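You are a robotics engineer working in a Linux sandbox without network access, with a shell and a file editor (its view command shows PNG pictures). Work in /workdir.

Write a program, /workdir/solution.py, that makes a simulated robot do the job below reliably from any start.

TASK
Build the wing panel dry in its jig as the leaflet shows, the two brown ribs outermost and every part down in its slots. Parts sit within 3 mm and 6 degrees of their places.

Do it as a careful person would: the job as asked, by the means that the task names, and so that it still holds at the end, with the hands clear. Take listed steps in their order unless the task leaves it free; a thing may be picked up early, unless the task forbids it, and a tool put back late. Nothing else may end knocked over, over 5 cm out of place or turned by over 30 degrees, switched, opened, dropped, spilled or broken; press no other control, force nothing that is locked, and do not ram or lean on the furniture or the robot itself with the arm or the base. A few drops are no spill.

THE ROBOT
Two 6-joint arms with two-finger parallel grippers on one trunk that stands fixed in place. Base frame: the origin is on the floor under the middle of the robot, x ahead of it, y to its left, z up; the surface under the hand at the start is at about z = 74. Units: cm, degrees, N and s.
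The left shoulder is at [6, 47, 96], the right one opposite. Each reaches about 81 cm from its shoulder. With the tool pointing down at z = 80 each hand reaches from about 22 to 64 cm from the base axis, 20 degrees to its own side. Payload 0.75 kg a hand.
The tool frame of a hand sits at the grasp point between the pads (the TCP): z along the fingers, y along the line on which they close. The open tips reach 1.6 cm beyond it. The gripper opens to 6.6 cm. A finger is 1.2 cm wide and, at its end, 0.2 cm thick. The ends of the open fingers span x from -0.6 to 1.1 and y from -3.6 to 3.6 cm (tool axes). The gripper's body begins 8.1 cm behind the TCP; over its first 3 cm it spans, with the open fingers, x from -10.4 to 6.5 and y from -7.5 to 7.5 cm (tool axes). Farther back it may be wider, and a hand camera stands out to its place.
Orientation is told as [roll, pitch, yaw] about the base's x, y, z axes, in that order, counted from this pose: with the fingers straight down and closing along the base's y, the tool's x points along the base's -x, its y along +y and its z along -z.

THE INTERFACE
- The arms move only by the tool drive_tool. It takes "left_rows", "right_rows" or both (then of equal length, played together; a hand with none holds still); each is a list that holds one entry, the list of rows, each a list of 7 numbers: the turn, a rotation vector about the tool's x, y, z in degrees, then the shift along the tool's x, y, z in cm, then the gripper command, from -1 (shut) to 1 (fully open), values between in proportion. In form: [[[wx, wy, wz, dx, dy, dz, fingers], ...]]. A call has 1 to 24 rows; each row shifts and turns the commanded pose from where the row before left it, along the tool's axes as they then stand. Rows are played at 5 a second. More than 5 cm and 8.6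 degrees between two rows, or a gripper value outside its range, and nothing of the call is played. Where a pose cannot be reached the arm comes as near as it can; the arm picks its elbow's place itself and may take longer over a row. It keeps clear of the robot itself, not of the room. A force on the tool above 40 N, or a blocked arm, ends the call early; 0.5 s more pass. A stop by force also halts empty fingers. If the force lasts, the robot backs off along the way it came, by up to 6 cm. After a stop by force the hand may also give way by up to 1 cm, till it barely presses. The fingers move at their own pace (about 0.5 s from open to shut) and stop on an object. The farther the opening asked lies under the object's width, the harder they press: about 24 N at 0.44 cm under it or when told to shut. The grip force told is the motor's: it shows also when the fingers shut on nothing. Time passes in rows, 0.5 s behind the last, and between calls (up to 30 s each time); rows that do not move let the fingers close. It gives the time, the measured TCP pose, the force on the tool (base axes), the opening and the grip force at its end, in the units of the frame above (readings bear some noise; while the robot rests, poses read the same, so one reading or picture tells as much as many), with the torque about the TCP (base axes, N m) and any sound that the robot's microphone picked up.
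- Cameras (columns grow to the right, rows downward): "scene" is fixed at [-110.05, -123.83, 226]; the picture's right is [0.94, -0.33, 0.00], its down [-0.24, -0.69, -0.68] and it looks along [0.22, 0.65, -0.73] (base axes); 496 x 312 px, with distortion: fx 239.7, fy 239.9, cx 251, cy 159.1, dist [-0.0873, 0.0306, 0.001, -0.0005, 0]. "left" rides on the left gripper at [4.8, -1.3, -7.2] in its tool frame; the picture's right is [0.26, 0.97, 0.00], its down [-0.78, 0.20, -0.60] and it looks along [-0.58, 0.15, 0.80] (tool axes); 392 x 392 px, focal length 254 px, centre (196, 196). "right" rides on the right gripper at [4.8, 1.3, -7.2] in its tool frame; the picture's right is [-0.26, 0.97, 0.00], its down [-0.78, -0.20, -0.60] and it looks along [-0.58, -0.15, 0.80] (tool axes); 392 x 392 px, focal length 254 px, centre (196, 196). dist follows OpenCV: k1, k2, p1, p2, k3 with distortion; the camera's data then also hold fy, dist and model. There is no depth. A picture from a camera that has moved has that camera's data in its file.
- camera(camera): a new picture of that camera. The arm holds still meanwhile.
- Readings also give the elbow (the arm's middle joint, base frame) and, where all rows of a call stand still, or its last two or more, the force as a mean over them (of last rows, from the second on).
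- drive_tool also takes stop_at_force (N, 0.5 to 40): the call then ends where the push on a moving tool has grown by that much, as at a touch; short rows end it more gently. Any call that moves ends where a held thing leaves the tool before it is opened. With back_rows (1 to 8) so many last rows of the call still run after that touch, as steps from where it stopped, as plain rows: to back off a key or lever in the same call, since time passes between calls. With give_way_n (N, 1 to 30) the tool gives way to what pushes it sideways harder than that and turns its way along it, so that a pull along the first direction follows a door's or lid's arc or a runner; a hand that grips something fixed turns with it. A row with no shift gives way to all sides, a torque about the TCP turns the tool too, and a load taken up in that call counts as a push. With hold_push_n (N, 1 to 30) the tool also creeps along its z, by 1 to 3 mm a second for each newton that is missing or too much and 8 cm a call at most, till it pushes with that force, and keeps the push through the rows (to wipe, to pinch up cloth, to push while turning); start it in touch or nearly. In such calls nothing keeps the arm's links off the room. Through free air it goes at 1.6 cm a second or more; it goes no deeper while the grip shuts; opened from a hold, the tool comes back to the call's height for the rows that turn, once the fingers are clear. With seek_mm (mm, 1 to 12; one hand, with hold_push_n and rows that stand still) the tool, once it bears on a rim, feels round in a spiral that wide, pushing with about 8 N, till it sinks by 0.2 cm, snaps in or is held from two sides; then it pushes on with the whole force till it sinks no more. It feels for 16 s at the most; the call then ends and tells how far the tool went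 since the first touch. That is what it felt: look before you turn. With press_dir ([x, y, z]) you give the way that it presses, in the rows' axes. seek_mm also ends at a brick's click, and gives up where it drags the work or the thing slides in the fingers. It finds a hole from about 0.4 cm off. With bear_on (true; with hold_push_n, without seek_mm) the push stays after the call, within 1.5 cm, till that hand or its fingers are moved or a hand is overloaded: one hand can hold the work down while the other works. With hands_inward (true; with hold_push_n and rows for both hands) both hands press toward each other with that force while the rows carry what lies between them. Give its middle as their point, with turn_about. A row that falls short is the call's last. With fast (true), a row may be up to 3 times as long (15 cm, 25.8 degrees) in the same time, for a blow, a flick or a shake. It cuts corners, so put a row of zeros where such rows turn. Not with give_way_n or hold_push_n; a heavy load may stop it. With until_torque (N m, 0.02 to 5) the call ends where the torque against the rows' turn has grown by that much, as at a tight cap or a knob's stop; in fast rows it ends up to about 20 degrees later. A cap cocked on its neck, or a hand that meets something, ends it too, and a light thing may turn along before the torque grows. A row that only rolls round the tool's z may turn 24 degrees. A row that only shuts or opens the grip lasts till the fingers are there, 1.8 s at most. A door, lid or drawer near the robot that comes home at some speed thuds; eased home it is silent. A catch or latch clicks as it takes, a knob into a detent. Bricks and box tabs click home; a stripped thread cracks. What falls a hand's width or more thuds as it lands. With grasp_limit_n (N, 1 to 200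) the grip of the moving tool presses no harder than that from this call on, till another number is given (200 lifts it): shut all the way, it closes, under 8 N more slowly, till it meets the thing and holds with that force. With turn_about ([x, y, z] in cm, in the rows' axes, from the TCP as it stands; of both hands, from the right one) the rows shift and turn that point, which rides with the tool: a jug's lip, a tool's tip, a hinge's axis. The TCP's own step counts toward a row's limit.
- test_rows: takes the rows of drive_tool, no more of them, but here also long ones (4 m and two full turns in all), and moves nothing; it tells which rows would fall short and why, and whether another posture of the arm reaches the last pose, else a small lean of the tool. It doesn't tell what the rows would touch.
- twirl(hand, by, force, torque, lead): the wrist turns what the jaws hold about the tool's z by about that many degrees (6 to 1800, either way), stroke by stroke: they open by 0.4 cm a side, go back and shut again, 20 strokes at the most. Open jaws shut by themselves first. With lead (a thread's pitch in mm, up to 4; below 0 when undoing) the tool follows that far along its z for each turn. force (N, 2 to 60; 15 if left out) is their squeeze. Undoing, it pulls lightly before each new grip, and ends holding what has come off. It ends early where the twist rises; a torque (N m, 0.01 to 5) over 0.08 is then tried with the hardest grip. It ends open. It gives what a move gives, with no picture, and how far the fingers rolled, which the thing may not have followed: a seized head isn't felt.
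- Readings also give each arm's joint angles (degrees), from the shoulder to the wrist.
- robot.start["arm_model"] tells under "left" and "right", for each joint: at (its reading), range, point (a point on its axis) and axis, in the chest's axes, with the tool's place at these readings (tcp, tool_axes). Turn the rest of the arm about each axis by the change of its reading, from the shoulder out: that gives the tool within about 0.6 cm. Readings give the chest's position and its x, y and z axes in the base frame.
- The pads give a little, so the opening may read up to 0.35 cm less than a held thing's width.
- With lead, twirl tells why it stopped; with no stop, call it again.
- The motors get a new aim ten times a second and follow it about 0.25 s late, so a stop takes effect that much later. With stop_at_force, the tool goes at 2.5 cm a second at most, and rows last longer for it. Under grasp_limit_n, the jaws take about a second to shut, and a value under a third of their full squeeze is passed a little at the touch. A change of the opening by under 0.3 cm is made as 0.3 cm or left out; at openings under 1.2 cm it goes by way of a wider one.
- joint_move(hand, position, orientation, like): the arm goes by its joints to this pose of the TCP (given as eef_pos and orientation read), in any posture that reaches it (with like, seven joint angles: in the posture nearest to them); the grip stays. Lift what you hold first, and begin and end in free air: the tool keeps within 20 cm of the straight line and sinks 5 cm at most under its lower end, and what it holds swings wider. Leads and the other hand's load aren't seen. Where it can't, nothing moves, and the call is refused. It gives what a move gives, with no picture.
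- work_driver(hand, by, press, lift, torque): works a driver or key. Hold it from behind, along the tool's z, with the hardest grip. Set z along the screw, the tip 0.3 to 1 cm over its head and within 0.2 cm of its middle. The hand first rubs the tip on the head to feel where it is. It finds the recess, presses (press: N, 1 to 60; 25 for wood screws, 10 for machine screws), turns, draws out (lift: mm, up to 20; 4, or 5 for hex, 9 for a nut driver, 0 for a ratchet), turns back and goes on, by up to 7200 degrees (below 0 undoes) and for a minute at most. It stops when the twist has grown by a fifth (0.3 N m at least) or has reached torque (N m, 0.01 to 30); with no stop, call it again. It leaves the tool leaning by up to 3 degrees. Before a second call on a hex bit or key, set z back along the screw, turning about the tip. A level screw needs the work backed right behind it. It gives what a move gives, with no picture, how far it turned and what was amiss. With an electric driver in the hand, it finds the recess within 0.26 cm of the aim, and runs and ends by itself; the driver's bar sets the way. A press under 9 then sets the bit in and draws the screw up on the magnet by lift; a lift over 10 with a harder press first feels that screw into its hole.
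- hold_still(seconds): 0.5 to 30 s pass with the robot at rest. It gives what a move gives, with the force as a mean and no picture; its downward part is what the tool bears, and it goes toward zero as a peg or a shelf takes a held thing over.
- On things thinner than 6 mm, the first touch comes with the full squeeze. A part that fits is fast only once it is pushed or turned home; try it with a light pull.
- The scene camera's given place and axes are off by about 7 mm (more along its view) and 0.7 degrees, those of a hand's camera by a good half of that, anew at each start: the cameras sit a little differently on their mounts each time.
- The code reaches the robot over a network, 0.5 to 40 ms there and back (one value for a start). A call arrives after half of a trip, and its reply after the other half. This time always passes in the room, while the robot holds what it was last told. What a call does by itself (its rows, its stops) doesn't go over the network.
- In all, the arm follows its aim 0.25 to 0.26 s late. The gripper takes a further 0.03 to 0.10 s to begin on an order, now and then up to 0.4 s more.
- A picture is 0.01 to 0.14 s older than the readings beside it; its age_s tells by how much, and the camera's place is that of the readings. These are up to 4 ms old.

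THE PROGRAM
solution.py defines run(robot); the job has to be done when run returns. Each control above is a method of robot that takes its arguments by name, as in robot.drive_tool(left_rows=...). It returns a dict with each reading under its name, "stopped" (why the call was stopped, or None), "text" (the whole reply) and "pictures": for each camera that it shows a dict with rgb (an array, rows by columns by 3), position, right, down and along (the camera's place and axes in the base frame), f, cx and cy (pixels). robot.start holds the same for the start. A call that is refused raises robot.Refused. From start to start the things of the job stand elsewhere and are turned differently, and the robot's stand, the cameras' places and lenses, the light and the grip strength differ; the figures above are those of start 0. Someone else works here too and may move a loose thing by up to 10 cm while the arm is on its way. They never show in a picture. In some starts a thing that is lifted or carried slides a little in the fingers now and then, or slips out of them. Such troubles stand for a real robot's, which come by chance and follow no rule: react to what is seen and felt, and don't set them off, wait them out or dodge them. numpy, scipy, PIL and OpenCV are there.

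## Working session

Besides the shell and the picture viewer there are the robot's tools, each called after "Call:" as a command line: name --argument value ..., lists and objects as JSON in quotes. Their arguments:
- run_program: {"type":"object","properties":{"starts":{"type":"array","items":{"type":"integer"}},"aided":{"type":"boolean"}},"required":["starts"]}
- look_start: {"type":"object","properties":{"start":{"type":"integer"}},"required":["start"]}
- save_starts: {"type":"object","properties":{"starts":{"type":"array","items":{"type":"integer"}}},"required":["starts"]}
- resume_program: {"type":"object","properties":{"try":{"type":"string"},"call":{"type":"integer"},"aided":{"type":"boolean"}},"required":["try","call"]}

Start 0 reads:
clock: 0.0
left_eef_pos: [42.13, 41.07, 102.08]
left_orientation: [0.1, 1.2, 0.1]
left_wrist_force: [-0.5, 0.2, 0.9]
left_torque: [0.03, 0.01, 0.01]
left_width: 6.59
left_finger_force: 0.1
left_joint angles: [9.3, 2.5, 0.0, 94.4, 0.1, 84.3, 9.3]
left_elbow: [13.18, 45.82, 125.71]
right_eef_pos: [34.82, -4.13, 95.92]
right_orientation: [-1.0, 0.8, 0.4]
right_wrist_force: [-0.5, 0.5, 0.0]
right_torque: [0.0, -0.04, -0.02]
right_width: 6.59
right_finger_force: 0.1
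right_joint angles: [56.0, 35.1, 0.0, 57.2, 0.1, 89.0, 55.6]
right_elbow: [18.41, -28.6, 117.1]
chest position: [0.01, -0.01, 96.0]
chest axes: [[1.0, 0.0004, 0.0], [-0.0004, 1.0, 0.0], [0.0, 0.0, 1.0]]
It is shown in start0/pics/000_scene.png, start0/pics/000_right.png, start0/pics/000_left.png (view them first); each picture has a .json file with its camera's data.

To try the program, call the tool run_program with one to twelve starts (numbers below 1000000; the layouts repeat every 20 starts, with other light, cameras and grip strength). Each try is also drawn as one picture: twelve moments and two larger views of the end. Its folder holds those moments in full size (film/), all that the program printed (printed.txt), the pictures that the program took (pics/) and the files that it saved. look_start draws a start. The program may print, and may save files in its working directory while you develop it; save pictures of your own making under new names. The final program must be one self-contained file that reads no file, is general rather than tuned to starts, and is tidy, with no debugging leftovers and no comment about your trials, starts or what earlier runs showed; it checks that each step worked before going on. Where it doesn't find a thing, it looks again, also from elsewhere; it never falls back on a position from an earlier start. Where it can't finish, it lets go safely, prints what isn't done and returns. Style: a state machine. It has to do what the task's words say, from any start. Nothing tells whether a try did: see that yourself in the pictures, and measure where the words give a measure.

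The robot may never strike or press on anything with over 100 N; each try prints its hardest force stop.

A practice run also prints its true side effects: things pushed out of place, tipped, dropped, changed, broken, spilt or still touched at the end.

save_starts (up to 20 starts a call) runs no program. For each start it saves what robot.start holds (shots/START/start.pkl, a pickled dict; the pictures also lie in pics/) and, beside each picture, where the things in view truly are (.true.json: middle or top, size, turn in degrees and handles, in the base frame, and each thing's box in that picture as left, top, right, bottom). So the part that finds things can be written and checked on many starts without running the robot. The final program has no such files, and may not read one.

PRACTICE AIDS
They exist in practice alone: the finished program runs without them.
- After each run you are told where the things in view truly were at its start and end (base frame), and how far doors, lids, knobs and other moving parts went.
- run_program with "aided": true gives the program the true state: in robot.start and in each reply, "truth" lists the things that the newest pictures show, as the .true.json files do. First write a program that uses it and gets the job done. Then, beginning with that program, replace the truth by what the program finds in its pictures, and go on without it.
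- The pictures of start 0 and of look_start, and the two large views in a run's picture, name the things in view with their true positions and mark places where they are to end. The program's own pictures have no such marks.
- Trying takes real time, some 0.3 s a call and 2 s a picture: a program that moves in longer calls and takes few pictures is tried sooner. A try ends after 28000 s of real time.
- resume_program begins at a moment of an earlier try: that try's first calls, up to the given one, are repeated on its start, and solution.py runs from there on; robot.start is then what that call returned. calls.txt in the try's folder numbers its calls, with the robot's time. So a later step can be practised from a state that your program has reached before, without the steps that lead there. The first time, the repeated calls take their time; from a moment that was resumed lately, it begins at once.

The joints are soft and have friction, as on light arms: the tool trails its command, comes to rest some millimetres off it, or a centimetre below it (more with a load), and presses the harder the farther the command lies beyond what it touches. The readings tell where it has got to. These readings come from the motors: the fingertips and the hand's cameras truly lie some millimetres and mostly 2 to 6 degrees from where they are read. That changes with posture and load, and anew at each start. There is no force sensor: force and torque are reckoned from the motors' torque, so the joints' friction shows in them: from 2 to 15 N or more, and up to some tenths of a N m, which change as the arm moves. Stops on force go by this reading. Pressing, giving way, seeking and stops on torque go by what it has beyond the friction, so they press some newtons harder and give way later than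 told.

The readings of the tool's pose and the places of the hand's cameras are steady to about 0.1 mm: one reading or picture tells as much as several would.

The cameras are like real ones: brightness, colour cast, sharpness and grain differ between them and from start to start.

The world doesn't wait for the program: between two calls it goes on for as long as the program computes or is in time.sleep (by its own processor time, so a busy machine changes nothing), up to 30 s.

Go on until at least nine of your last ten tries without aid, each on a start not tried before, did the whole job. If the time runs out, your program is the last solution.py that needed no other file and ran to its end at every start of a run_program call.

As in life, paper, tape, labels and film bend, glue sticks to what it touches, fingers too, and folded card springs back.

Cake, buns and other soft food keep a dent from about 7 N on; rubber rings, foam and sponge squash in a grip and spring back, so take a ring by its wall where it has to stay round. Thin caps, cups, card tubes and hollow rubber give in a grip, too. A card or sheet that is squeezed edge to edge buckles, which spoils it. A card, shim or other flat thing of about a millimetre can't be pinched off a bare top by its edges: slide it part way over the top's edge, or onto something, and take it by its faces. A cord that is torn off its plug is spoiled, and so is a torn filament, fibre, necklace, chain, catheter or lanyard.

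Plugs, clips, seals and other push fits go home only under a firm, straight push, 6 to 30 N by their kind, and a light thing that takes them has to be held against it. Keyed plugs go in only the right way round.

```bash
cd /workdir; ls -laR . | head -50; cat start0/pics/*.json; nproc; free -g; python3 -V; python3 -c "import cv2, scipy, numpy; print(cv2.__version__, scipy.__version__, numpy.__version__)"
```

```text
.:
total 16
drwxr-xr-x  4 agent agent 4096 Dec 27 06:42 .
drwxr-xr-x 22 root  root  4096 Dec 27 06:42 ..
drwxr-xr-x  2 agent agent 4096 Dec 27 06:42 pics
drwxr-xr-x  3 agent agent 4096 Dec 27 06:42 start0

./pics:
total 8
drwxr-xr-x 2 agent agent 4096 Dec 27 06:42 .
drwxr-xr-x 4 agent agent 4096 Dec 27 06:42 ..

./start0:
total 12
drwxr-xr-x 3 agent agent 4096 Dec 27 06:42 .
drwxr-xr-x 4 agent agent 4096 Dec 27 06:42 ..
drwxr-xr-x 2 agent agent 4096 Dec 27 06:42 pics

./start0/pics:
total 696
drwxr-xr-x 2 agent agent   4096 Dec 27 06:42 .
drwxr-xr-x 3 agent agent   4096 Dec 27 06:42 ..
-rw-r--r-- 1 agent agent    196 Jan  1  1970 000_left.json
-rw-r--r-- 1 agent agent 186996 Jan  1  1970 000_left.png
-rw-r--r-- 1 agent agent    196 Jan  1  1970 000_right.json
-rw-r--r-- 1 agent agent 263161 Jan  1  1970 000_right.png
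-rw-r--r-- 1 agent agent    276 Jan  1  1970 000_scene.json
-rw-r--r-- 1 agent agent 235247 Jan  1  1970 000_scene.png
{"position": [37.34, 39.77, 109.51], "right": [-0.2577, 0.9662, 0.0079], "down": [0.7871, 0.2052, 0.5816], "along": [0.5603, 0.1561, -0.8134], "f": 254.4, "cx": 196.0, "cy": 196.0, "age_s": 0.024}{"position": [30.04, -2.62, 103.24], "right": [0.2479, 0.9685, -0.0204], "down": [0.785, -0.1885, 0.5902], "along": [0.5677, -0.1624, -0.807], "f": 254.4, "cx": 196.0, "cy": 196.0, "age_s": 0.031}{"position": [-110.05, -123.83, 226.0], "right": [0.9447, -0.3278, 0.0], "down": [-0.2391, -0.6892, -0.684], "along": [0.2242, 0.6462, -0.7295], "f": 239.7, "cx": 251.0, "cy": 159.1, "fy": 239.9, "dist": [-0.0873, 0.0306, 0.001, -0.0005, 0], "model": "radial", "age_s": 0.113}2
               total        used        free      shared  buff/cache   available
Mem:               3           0           3           0           0           3
Swap:              0           0           0
Python 3.13.15
4.12.0 1.16.1 2.3.5
```

View /workdir/start0/pics/000_scene.png

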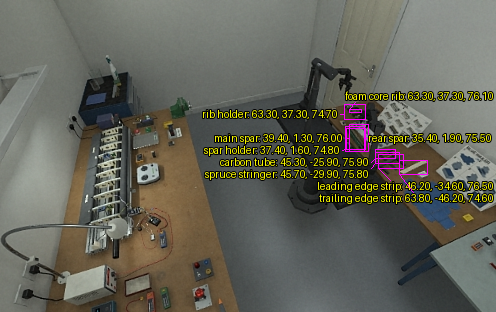

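View /workdir/start0/pics/000_right.png

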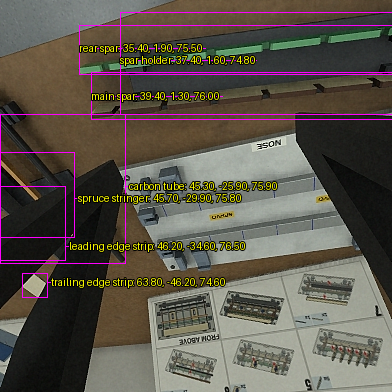

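View /workdir/start0/pics/000_left.png

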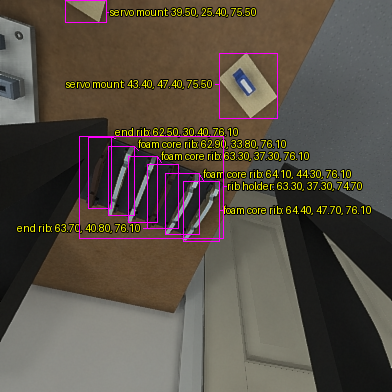

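Call:
save_starts --starts '[0,1,2,3,4,5,6,7,8,9,10,11,12,13,14,15,16,17,18,19]'

```text
shots/0: start.pkl, pics/000_scene.true.json, pics/000_right.true.json, pics/000_left.true.json
shots/1: start.pkl, pics/000_scene.true.json, pics/000_right.true.json, pics/000_left.true.json
shots/2: start.pkl, pics/000_scene.true.json, pics/000_right.true.json, pics/000_left.true.json
shots/3: start.pkl, pics/000_scene.true.json, pics/000_right.true.json, pics/000_left.true.json
shots/4: start.pkl, pics/000_scene.true.json, pics/000_right.true.json, pics/000_left.true.json
shots/5: start.pkl, pics/000_scene.true.json, pics/000_right.true.json, pics/000_left.true.json
shots/6: start.pkl, pics/000_scene.true.json, pics/000_right.true.json, pics/000_left.true.json
shots/7: start.pkl, pics/000_scene.true.json, pics/000_right.true.json, pics/000_left.true.json
shots/8: start.pkl, pics/000_scene.true.json, pics/000_right.true.json, pics/000_left.true.json
shots/9: start.pkl, pics/000_scene.true.json, pics/000_right.true.json, pics/000_left.true.json
shots/10: start.pkl, pics/000_scene.true.json, pics/000_right.true.json, pics/000_left.true.json
shots/11: start.pkl, pics/000_scene.true.json, pics/000_right.true.json, pics/000_left.true.json
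shots/12: start.pkl, pics/000_scene.true.json, pics/000_right.true.json, pics/000_left.true.json
shots/13: start.pkl, pics/000_scene.true.json, pics/000_right.true.json, pics/000_left.true.json
shots/14: start.pkl, pics/000_scene.true.json, pics/000_right.true.json, pics/000_left.true.json
shots/15: start.pkl, pics/000_scene.true.json, pics/000_right.true.json, pics/000_left.true.json
shots/16: start.pkl, pics/000_scene.true.json, pics/000_right.true.json, pics/000_left.true.json
shots/17: start.pkl, pics/000_scene.true.json, pics/000_right.true.json, pics/000_left.true.json
shots/18: start.pkl, pics/000_scene.true.json, pics/000_right.true.json, pics/000_left.true.json
shots/19: start.pkl, pics/000_scene.true.json, pics/000_right.true.json, pics/000_left.true.json
```

Call:
look_start --start 1

```text
clock: 0.0
left_eef_pos: [38.46, 16.21, 96.06]
left_orientation: [0.9, 0.9, -0.1]
left_wrist_force: [-0.4, -1.1, 0.4]
left_torque: [0.0, 0.03, 0.04]
left_width: 6.6
left_finger_force: 0.1
left_joint angles: [43.5, 19.9, 0.0, 81.9, 0.0, 79.4, 43.3]
left_elbow: [17.49, 36.1, 122.2]
right_eef_pos: [35.47, -22.18, 106.57]
right_orientation: [-0.8, 0.9, 0.1]
right_wrist_force: [-0.1, -0.8, 0.5]
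right_torque: [-0.01, 0.01, 0.02]
right_width: 6.6
right_finger_force: 0.2
right_joint angles: [40.1, 5.8, 0.0, 81.7, 0.0, 93.7, 40.0]
right_elbow: [12.89, -41.2, 125.21]
chest position: [-0.0, -0.01, 96.0]
chest axes: [[1.0, 0.0004, 0.0], [-0.0004, 1.0, 0.0], [0.0, 0.0, 1.0]]
pictures: runs/002_start1/pics/000_scene.png, runs/002_start1/pics/000_right.png, runs/002_start1/pics/000_left.png
```

```bash
cd /workdir; ls shots/0 shots/0/pics; for f in shots/0/pics/*.true.json; do echo $f; cat $f; echo; done; python3 -c "
import pickle
s=pickle.load(open('shots/0/start.pkl','rb'))
for k,v in s.items():
    if k!='pictures': print(k,':',v)
for k,v in s['pictures'].items(): print(k,{a:(b if a!='rgb' else b.shape) for a,b in v.items()})
"
```

```text
shots/0:
pics
start.pkl

shots/0/pics:
000_left.json
000_left.png
000_left.true.json
000_right.json
000_right.png
000_right.true.json
000_scene.json
000_scene.png
000_scene.true.json
shots/0/pics/000_left.true.json
{"time_s": 0.0, "things": [{"name": "main spar", "centre": [39.4, 1.3, 76.0], "size": [35.0, 0.5, 2.9], "yaw": -98.0, "tilt": 0, "foot_top_z": [74.6, 77.5]}, {"name": "rear spar", "centre": [35.4, 1.9, 75.5], "size": [35.0, 0.5, 1.8], "yaw": -98.0, "tilt": 0, "foot_top_z": [74.6, 76.4]}, {"name": "end rib", "centre": [63.7, 40.8, 76.1], "size": [0.6, 13.3, 3.0], "yaw": -96.0, "tilt": 0, "foot_top_z": [74.6, 77.6], "box": [147, 164, 178, 228]}, {"name": "foam core rib", "centre": [64.4, 47.7, 76.1], "size": [0.6, 13.3, 3.0], "yaw": -96.0, "tilt": 0, "foot_top_z": [74.6, 77.6], "box": [183, 181, 219, 241]}, {"name": "foam core rib", "centre": [64.1, 44.3, 76.1], "size": [0.6, 13.3, 3.0], "yaw": -96.0, "tilt": 0, "foot_top_z": [74.6, 77.6], "box": [165, 173, 199, 234]}, {"name": "foam core rib", "centre": [63.3, 37.3, 76.1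], "size": [0.6, 13.3, 3.0], "yaw": -96.0, "tilt": 0, "foot_top_z": [74.6, 77.6], "box": [128, 156, 157, 222]}, {"name": "foam core rib", "centre": [62.9, 33.8, 76.1], "size": [0.6, 13.3, 3.0], "yaw": -96.0, "tilt": 0, "foot_top_z": [74.6, 77.6], "box": [108, 146, 134, 215]}, {"name": "end rib", "centre": [62.5, 30.4, 76.1], "size": [0.6, 13.3, 3.0], "yaw": -96.0, "tilt": 0, "foot_top_z": [74.6, 77.6], "box": [88, 137, 111, 208]}, {"name": "servo mount", "centre": [43.4, 47.4, 75.5], "size": [4.2, 6.8, 3.0], "yaw": -30.0, "tilt": 0, "foot_top_z": [74.0, 76.9], "box": [219, 53, 277, 118]}, {"name": "servo mount", "centre": [39.5, 25.4, 75.5], "size": [4.2, 6.8, 3.0], "yaw": -12.0, "tilt": 0, "foot_top_z": [74.0, 76.9], "box": [65, 0, 106, 22]}, {"name": "carbon tube", "centre": [45.3, -25.9, 75.9], "size": [32.6, 1.0, 1.0], "yaw": 6.0, "tilt": 0, "foot_top_z": [75.4, 76.4]}, {"name": "spruce stringer", "centre": [45.7, -29.9, 75.8], "size": [32.6, 0.6, 0.8], "yaw": 6.0, "tilt": 0, "foot_top_z": [75.4, 76.2]}, {"name": "leading edge strip", "centre": [46.2, -34.6, 76.5], "size": [30.6, 1.8, 2.3], "yaw": 6.0, "tilt": 0, "foot_top_z": [75.4, 77.7]}, {"name": "trailing edge strip", "centre": [63.8, -46.2, 74.6], "size": [30.6, 3.8, 1.3], "yaw": 6.0, "tilt": 0, "foot_top_z": [74.0, 75.3]}, {"name": "spar holder", "centre": [37.4, 1.6, 74.8], "size": [27.0, 6.4, 1.7], "yaw": -98.0, "tilt": 0, "foot_top_z": [74.0, 75.7]}, {"name": "rib holder", "centre": [63.3, 37.3, 74.7], "size": [23.6, 13.2, 1.5], "yaw": -96.0, "tilt": 0, "foot_top_z": [74.0, 75.5], "box": [79, 136, 223, 238]}]}
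shots/0/pics/000_right.true.json
{"time_s": 0.0, "things": [{"name": "main spar", "centre": [39.4, 1.3, 76.0], "size": [35.0, 0.5, 2.9], "yaw": -98.0, "tilt": 0, "foot_top_z": [74.6, 77.5], "box": [91, 72, 392, 119]}, {"name": "rear spar", "centre": [35.4, 1.9, 75.5], "size": [35.0, 0.5, 1.8], "yaw": -98.0, "tilt": 0, "foot_top_z": [74.6, 76.4], "box": [79, 25, 392, 74]}, {"name": "end rib", "centre": [63.7, 40.8, 76.1], "size": [0.6, 13.3, 3.0], "yaw": -96.0, "tilt": 0, "foot_top_z": [74.6, 77.6]}, {"name": "foam core rib", "centre": [64.4, 47.7, 76.1], "size": [0.6, 13.3, 3.0], "yaw": -96.0, "tilt": 0, "foot_top_z": [74.6, 77.6]}, {"name": "foam core rib", "centre": [64.1, 44.3, 76.1], "size": [0.6, 13.3, 3.0], "yaw": -96.0, "tilt": 0, "foot_top_z": [74.6, 77.6]}, {"name": "foam core rib", "centre": [63.3, 37.3, 76.1], "size": [0.6, 13.3, 3.0], "yaw": -96.0, "tilt": 0, "foot_top_z": [74.6, 77.6]}, {"name": "foam core rib", "centre": [62.9, 33.8, 76.1], "size": [0.6, 13.3, 3.0], "yaw": -96.0, "tilt": 0, "foot_top_z": [74.6, 77.6]}, {"name": "end rib", "centre": [62.5, 30.4, 76.1], "size": [0.6, 13.3, 3.0], "yaw": -96.0, "tilt": 0, "foot_top_z": [74.6, 77.6]}, {"name": "servo mount", "centre": [43.4, 47.4, 75.5], "size": [4.2, 6.8, 3.0], "yaw": -30.0, "tilt": 0, "foot_top_z": [74.0, 76.9]}, {"name": "servo mount", "centre": [39.5, 25.4, 75.5], "size": [4.2, 6.8, 3.0], "yaw": -12.0, "tilt": 0, "foot_top_z": [74.0, 76.9]}, {"name": "carbon tube", "centre": [45.3, -25.9, 75.9], "size": [32.6, 1.0, 1.0], "yaw": 6.0, "tilt": 0, "foot_top_z": [75.4, 76.4], "box": [0, 114, 125, 263]}, {"name": "spruce stringer", "centre": [45.7, -29.9, 75.8], "size": [32.6, 0.6, 0.8], "yaw": 6.0, "tilt": 0, "foot_top_z": [75.4, 76.2], "box": [0, 152, 74, 237]}, {"name": "leading edge strip", "centre":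 [46.2, -34.6, 76.5], "size": [30.6, 1.8, 2.3], "yaw": 6.0, "tilt": 0, "foot_top_z": [75.4, 77.7], "box": [0, 186, 65, 260]}, {"name": "trailing edge strip", "centre": [63.8, -46.2, 74.6], "size": [30.6, 3.8, 1.3], "yaw": 6.0, "tilt": 0, "foot_top_z": [74.0, 75.3], "box": [22, 273, 47, 297]}, {"name": "spar holder", "centre": [37.4, 1.6, 74.8], "size": [27.0, 6.4, 1.7], "yaw": -98.0, "tilt": 0, "foot_top_z": [74.0, 75.7], "box": [120, 12, 392, 114]}, {"name": "rib holder", "centre": [63.3, 37.3, 74.7], "size": [23.6, 13.2, 1.5], "yaw": -96.0, "tilt": 0, "foot_top_z": [74.0, 75.5]}]}
shots/0/pics/000_scene.true.json
{"time_s": 0.0, "things": [{"name": "main spar", "centre": [39.4, 1.3, 76.0], "size": [35.0, 0.5, 2.9], "yaw": -98.0, "tilt": 0, "foot_top_z": [74.6, 77.5], "box": [349, 124, 368, 151]}, {"name": "rear spar", "centre": [35.4, 1.9, 75.5], "size": [35.0, 0.5, 1.8], "yaw": -98.0, "tilt": 0, "foot_top_z": [74.6, 76.4], "box": [345, 126, 364, 151]}, {"name": "end rib", "centre": [63.7, 40.8, 76.1], "size": [0.6, 13.3, 3.0], "yaw": -96.0, "tilt": 0, "foot_top_z": [74.6, 77.6]}, {"name": "foam core rib", "centre": [64.4, 47.7, 76.1], "size": [0.6, 13.3, 3.0], "yaw": -96.0, "tilt": 0, "foot_top_z": [74.6, 77.6]}, {"name": "foam core rib", "centre": [64.1, 44.3, 76.1], "size": [0.6, 13.3, 3.0], "yaw": -96.0, "tilt": 0, "foot_top_z": [74.6, 77.6]}, {"name": "foam core rib", "centre": [63.3, 37.3, 76.1], "size": [0.6, 13.3, 3.0], "yaw": -96.0, "tilt": 0, "foot_top_z": [74.6, 77.6], "box": [349, 109, 361, 112]}, {"name": "foam core rib", "centre": [62.9, 33.8, 76.1], "size": [0.6, 13.3, 3.0], "yaw": -96.0, "tilt": 0, "foot_top_z": [74.6, 77.6]}, {"name": "end rib", "centre": [62.5, 30.4, 76.1], "size": [0.6, 13.3, 3.0], "yaw": -96.0, "tilt": 0, "foot_top_z": [74.6, 77.6]},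 {"name": "servo mount", "centre": [43.4, 47.4, 75.5], "size": [4.2, 6.8, 3.0], "yaw": -30.0, "tilt": 0, "foot_top_z": [74.0, 76.9]}, {"name": "servo mount", "centre": [39.5, 25.4, 75.5], "size": [4.2, 6.8, 3.0], "yaw": -12.0, "tilt": 0, "foot_top_z": [74.0, 76.9]}, {"name": "carbon tube", "centre": [45.3, -25.9, 75.9], "size": [32.6, 1.0, 1.0], "yaw": 6.0, "tilt": 0, "foot_top_z": [75.4, 76.4], "box": [375, 149, 395, 158]}, {"name": "spruce stringer", "centre": [45.7, -29.9, 75.8], "size": [32.6, 0.6, 0.8], "yaw": 6.0, "tilt": 0, "foot_top_z": [75.4, 76.2], "box": [375, 152, 399, 163]}, {"name": "leading edge strip", "centre": [46.2, -34.6, 76.5], "size": [30.6, 1.8, 2.3], "yaw": 6.0, "tilt": 0, "foot_top_z": [75.4, 77.7], "box": [378, 154, 403, 168]}, {"name": "trailing edge strip", "centre": [63.8, -46.2, 74.6], "size": [30.6, 3.8, 1.3], "yaw": 6.0, "tilt": 0, "foot_top_z": [74.0, 75.3], "box": [399, 160, 427, 174]}, {"name": "spar holder", "centre": [37.4, 1.6, 74.8], "size": [27.0, 6.4, 1.7], "yaw": -98.0, "tilt": 0, "foot_top_z": [74.0, 75.7], "box": [346, 128, 365, 149]}, {"name": "rib holder", "centre": [63.3, 37.3, 74.7], "size": [23.6, 13.2, 1.5], "yaw": -96.0, "tilt": 0, "foot_top_z": [74.0, 75.5], "box": [344, 104, 365, 119]}]}
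stopped : None
text : clock: 0.0
left_eef_pos: [42.13, 41.07, 102.08]
left_orientation: [0.1, 1.2, 0.1]
left_wrist_force: [-0.5, 0.2, 0.9]
left_torque: [0.03, 0.01, 0.01]
left_width: 6.59
left_finger_force: 0.1
left_joint angles: [9.3, 2.5, 0.0, 94.4, 0.1, 84.3, 9.3]
left_elbow: [13.18, 45.82, 125.71]
right_eef_pos: [34.82, -4.13, 95.92]
right_orientation: [-1.0, 0.8, 0.4]
right_wrist_force: [-0.5, 0.5, 0.0]
right_torque: [0.0, -0.04, -0.02]
right_width: 6.59
right_finger_force: 0.1
right_joint angles: [56.0, 35.1, 0.0, 57.2, 0.1, 89.0, 55.6]
right_elbow: [18.41, -28.6, 117.1]
chest position: [0.01, -0.01, 96.0]
chest axes: [[1.0, 0.0004, 0.0], [-0.0004, 1.0, 0.0], [0.0, 0.0, 1.0]]
clock : 0.0
left_eef_pos : [42.13, 41.07, 102.08]
left_orientation : [0.1, 1.2, 0.1]
left_wrist_force : [-0.5, 0.2, 0.9]
left_torque : [0.03, 0.01, 0.01]
left_width : 6.59
left_finger_force : 0.1
left_joint angles : [9.3, 2.5, 0.0, 94.4, 0.1, 84.3, 9.3]
left_elbow : [13.18, 45.82, 125.71]
right_eef_pos : [34.82, -4.13, 95.92]
right_orientation : [-1.0, 0.8, 0.4]
right_wrist_force : [-0.5, 0.5, 0.0]
right_torque : [0.0, -0.04, -0.02]
right_width : 6.59
right_finger_force : 0.1
right_joint angles : [56.0, 35.1, 0.0, 57.2, 0.1, 89.0, 55.6]
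right_elbow : [18.41, -28.6, 117.1]
chest position : [0.01, -0.01, 96.0]
chest axes : [[1.0, 0.0004, 0.0], [-0.0004, 1.0, 0.0], [0.0, 0.0, 1.0]]
arm_model : {'left': {'at': [9.32, 2.54, 0.0, 94.44, 0.06, 84.26, 9.3], 'range': [[-175.0, 175.0], [-104.0, 70.0], [0.0, 0.0], [2.0, 178.0], [-175.0, 175.0], [-105.0, 126.0], [-175.0, 175.0]], 'point': [[6.0, 47.0, -4.8], [6.0, 47.0, 0.0], [6.0, 47.0, 0.0], [13.18, 45.82, 29.71], [32.77, 42.6, 27.28], [42.57, 41.0, 26.06], [42.34, 41.02, 15.59]], 'axis': [[0.0, 0.0, -1.0], [0.162, 0.9868, 0.0], [0.0, 0.0, 0.0], [0.162, 0.9868, 0.0], [-0.9795, 0.1608, 0.1215], [0.1619, 0.9868, -0.001], [0.0215, -0.0025, 0.9998]], 'slides': [False, False, False, False, False, False, False], 'tcp': [42.14, 41.05, 6.09], 'tool_axes': [[-0.9998, -0.0006, 0.0207], [-0.0005, 1.0, 0.0025], [-0.0207, 0.0025, -0.9998]]}, 'right': {'at': [56.04, 35.14, 0.0, 57.19, 0.09, 88.99, 55.59], 'range': [[-175.0, 175.0], [-104.0, 70.0], [0.0, 0.0], [2.0, 178.0], [-175.0, 175.0], [-105.0, 126.0], [-175.0, 175.0]], 'point': [[6.0, -47.0, -4.81], [6.0, -47.0, 0.0], [6.0, -47.0, 0.0], [18.36, -28.64, 21.11], [29.53, -12.06, 20.3], [35.11, -3.78, 19.89], [34.96, -3.97, 9.42]], 'axis': [[0.0, 0.0, 1.0], [-0.8294, 0.5586, 0.0], [0.0, 0.0, 0.0], [-0.8294, 0.5586, 0.0], [0.5581, 0.8288, -0.0405], [-0.8294, 0.5586, 0.0016], [-0.0142, -0.0182, -0.9997]], 'slides': [False, False, False, False, False, False, False], 'tcp': [34.83, -4.14, -0.08], 'tool_axes': [[-0.9999, -0.0068, 0.0135], [-0.0071, 0.9998, -0.0181], [-0.0134, -0.0182, -0.9997]]}}
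scene {'position': array([-110.05, -123.83,  226.  ]), 'right': array([ 0.9447, -0.3278,  0.    ]), 'down': array([-0.2391, -0.6892, -0.684 ]), 'along': array([ 0.2242,  0.6462, -0.7295]), 'f': 239.7, 'cx': 251.0, 'cy': 159.1, 'fy': 239.9, 'dist': array([-0.0873,  0.0306,  0.001 , -0.0005,  0.    ]), 'model': 'radial', 'age_s': 0.113, 'rgb': (312, 496, 3)}
right {'position': array([ 30.04,  -2.62, 103.24]), 'right': array([ 0.2479,  0.9685, -0.0204]), 'down': array([ 0.785 , -0.1885,  0.5902]), 'along': array([ 0.5677, -0.1624, -0.807 ]), 'f': 254.4, 'cx': 196.0, 'cy': 196.0, 'age_s': 0.031, 'rgb': (392, 392, 3)}
left {'position': array([ 37.34,  39.77, 109.51]), 'right': array([-0.2577,  0.9662,  0.0079]), 'down': array([0.7871, 0.2052, 0.5816]), 'along': array([ 0.5603,  0.1561, -0.8134]), 'f': 254.4, 'cx': 196.0, 'cy': 196.0, 'age_s': 0.024, 'rgb': (392, 392, 3)}
```

View /workdir/runs/002_start1/pics/000_right.png

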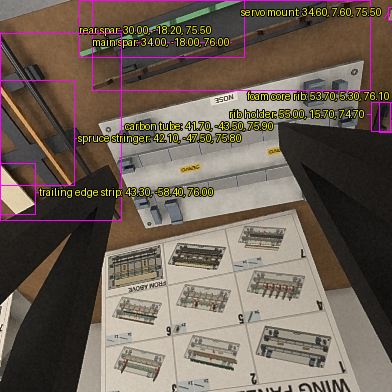

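View /workdir/runs/002_start1/pics/000_left.png

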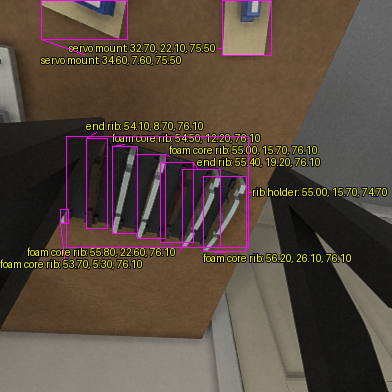

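```bash
cd /workdir; mkdir -p tmp; cat > tools.py <<'E'
import cv2, numpy as np, pickle, json, glob
def up(p,out,s=3,rot=False,crop=None):
    im=cv2.imread(p) if isinstance(p,str) else p
    if crop: im=im[crop[1]:crop[3],crop[0]:crop[2]]
    if rot: im=im[::-1,::-1]
    cv2.imwrite(out,cv2.resize(im,None,fx=s,fy=s,interpolation=cv2.INTER_CUBIC))
def sheet(ims,out,cols=4,s=1.0):
    ims=[cv2.imread(i) if isinstance(i,str) else i for i in ims]
    ims=[cv2.resize(i,None,fx=s,fy=s,interpolation=cv2.INTER_CUBIC if s>1 else cv2.INTER_AREA) for i in ims]
    h=max(i.shape[0] for i in ims); w=max(i.shape[1] for i in ims)
    rows=(len(ims)+cols-1)//cols
    o=np.zeros((rows*h,cols*w,3),np.uint8)
    for k,i in enumerate(ims): o[(k//cols)*h:(k//cols)*h+i.shape[0],(k%cols)*w:(k%cols)*w+i.shape[1]]=i
    cv2.imwrite(out,o)
E
python3 -c "
from tools import *
up('shots/1/pics/000_right.png','tmp/a.png',3,True)
sheet(['shots/%d/pics/000_right.png'%i for i in range(20)],'tmp/b.png',5,1)
sheet(['shots/%d/pics/000_left.png'%i for i in range(20)],'tmp/c.png',5,1)
sheet(['shots/%d/pics/000_scene.png'%i for i in range(20)],'tmp/d.png',4,1)
"
```

```text
(no output)
```

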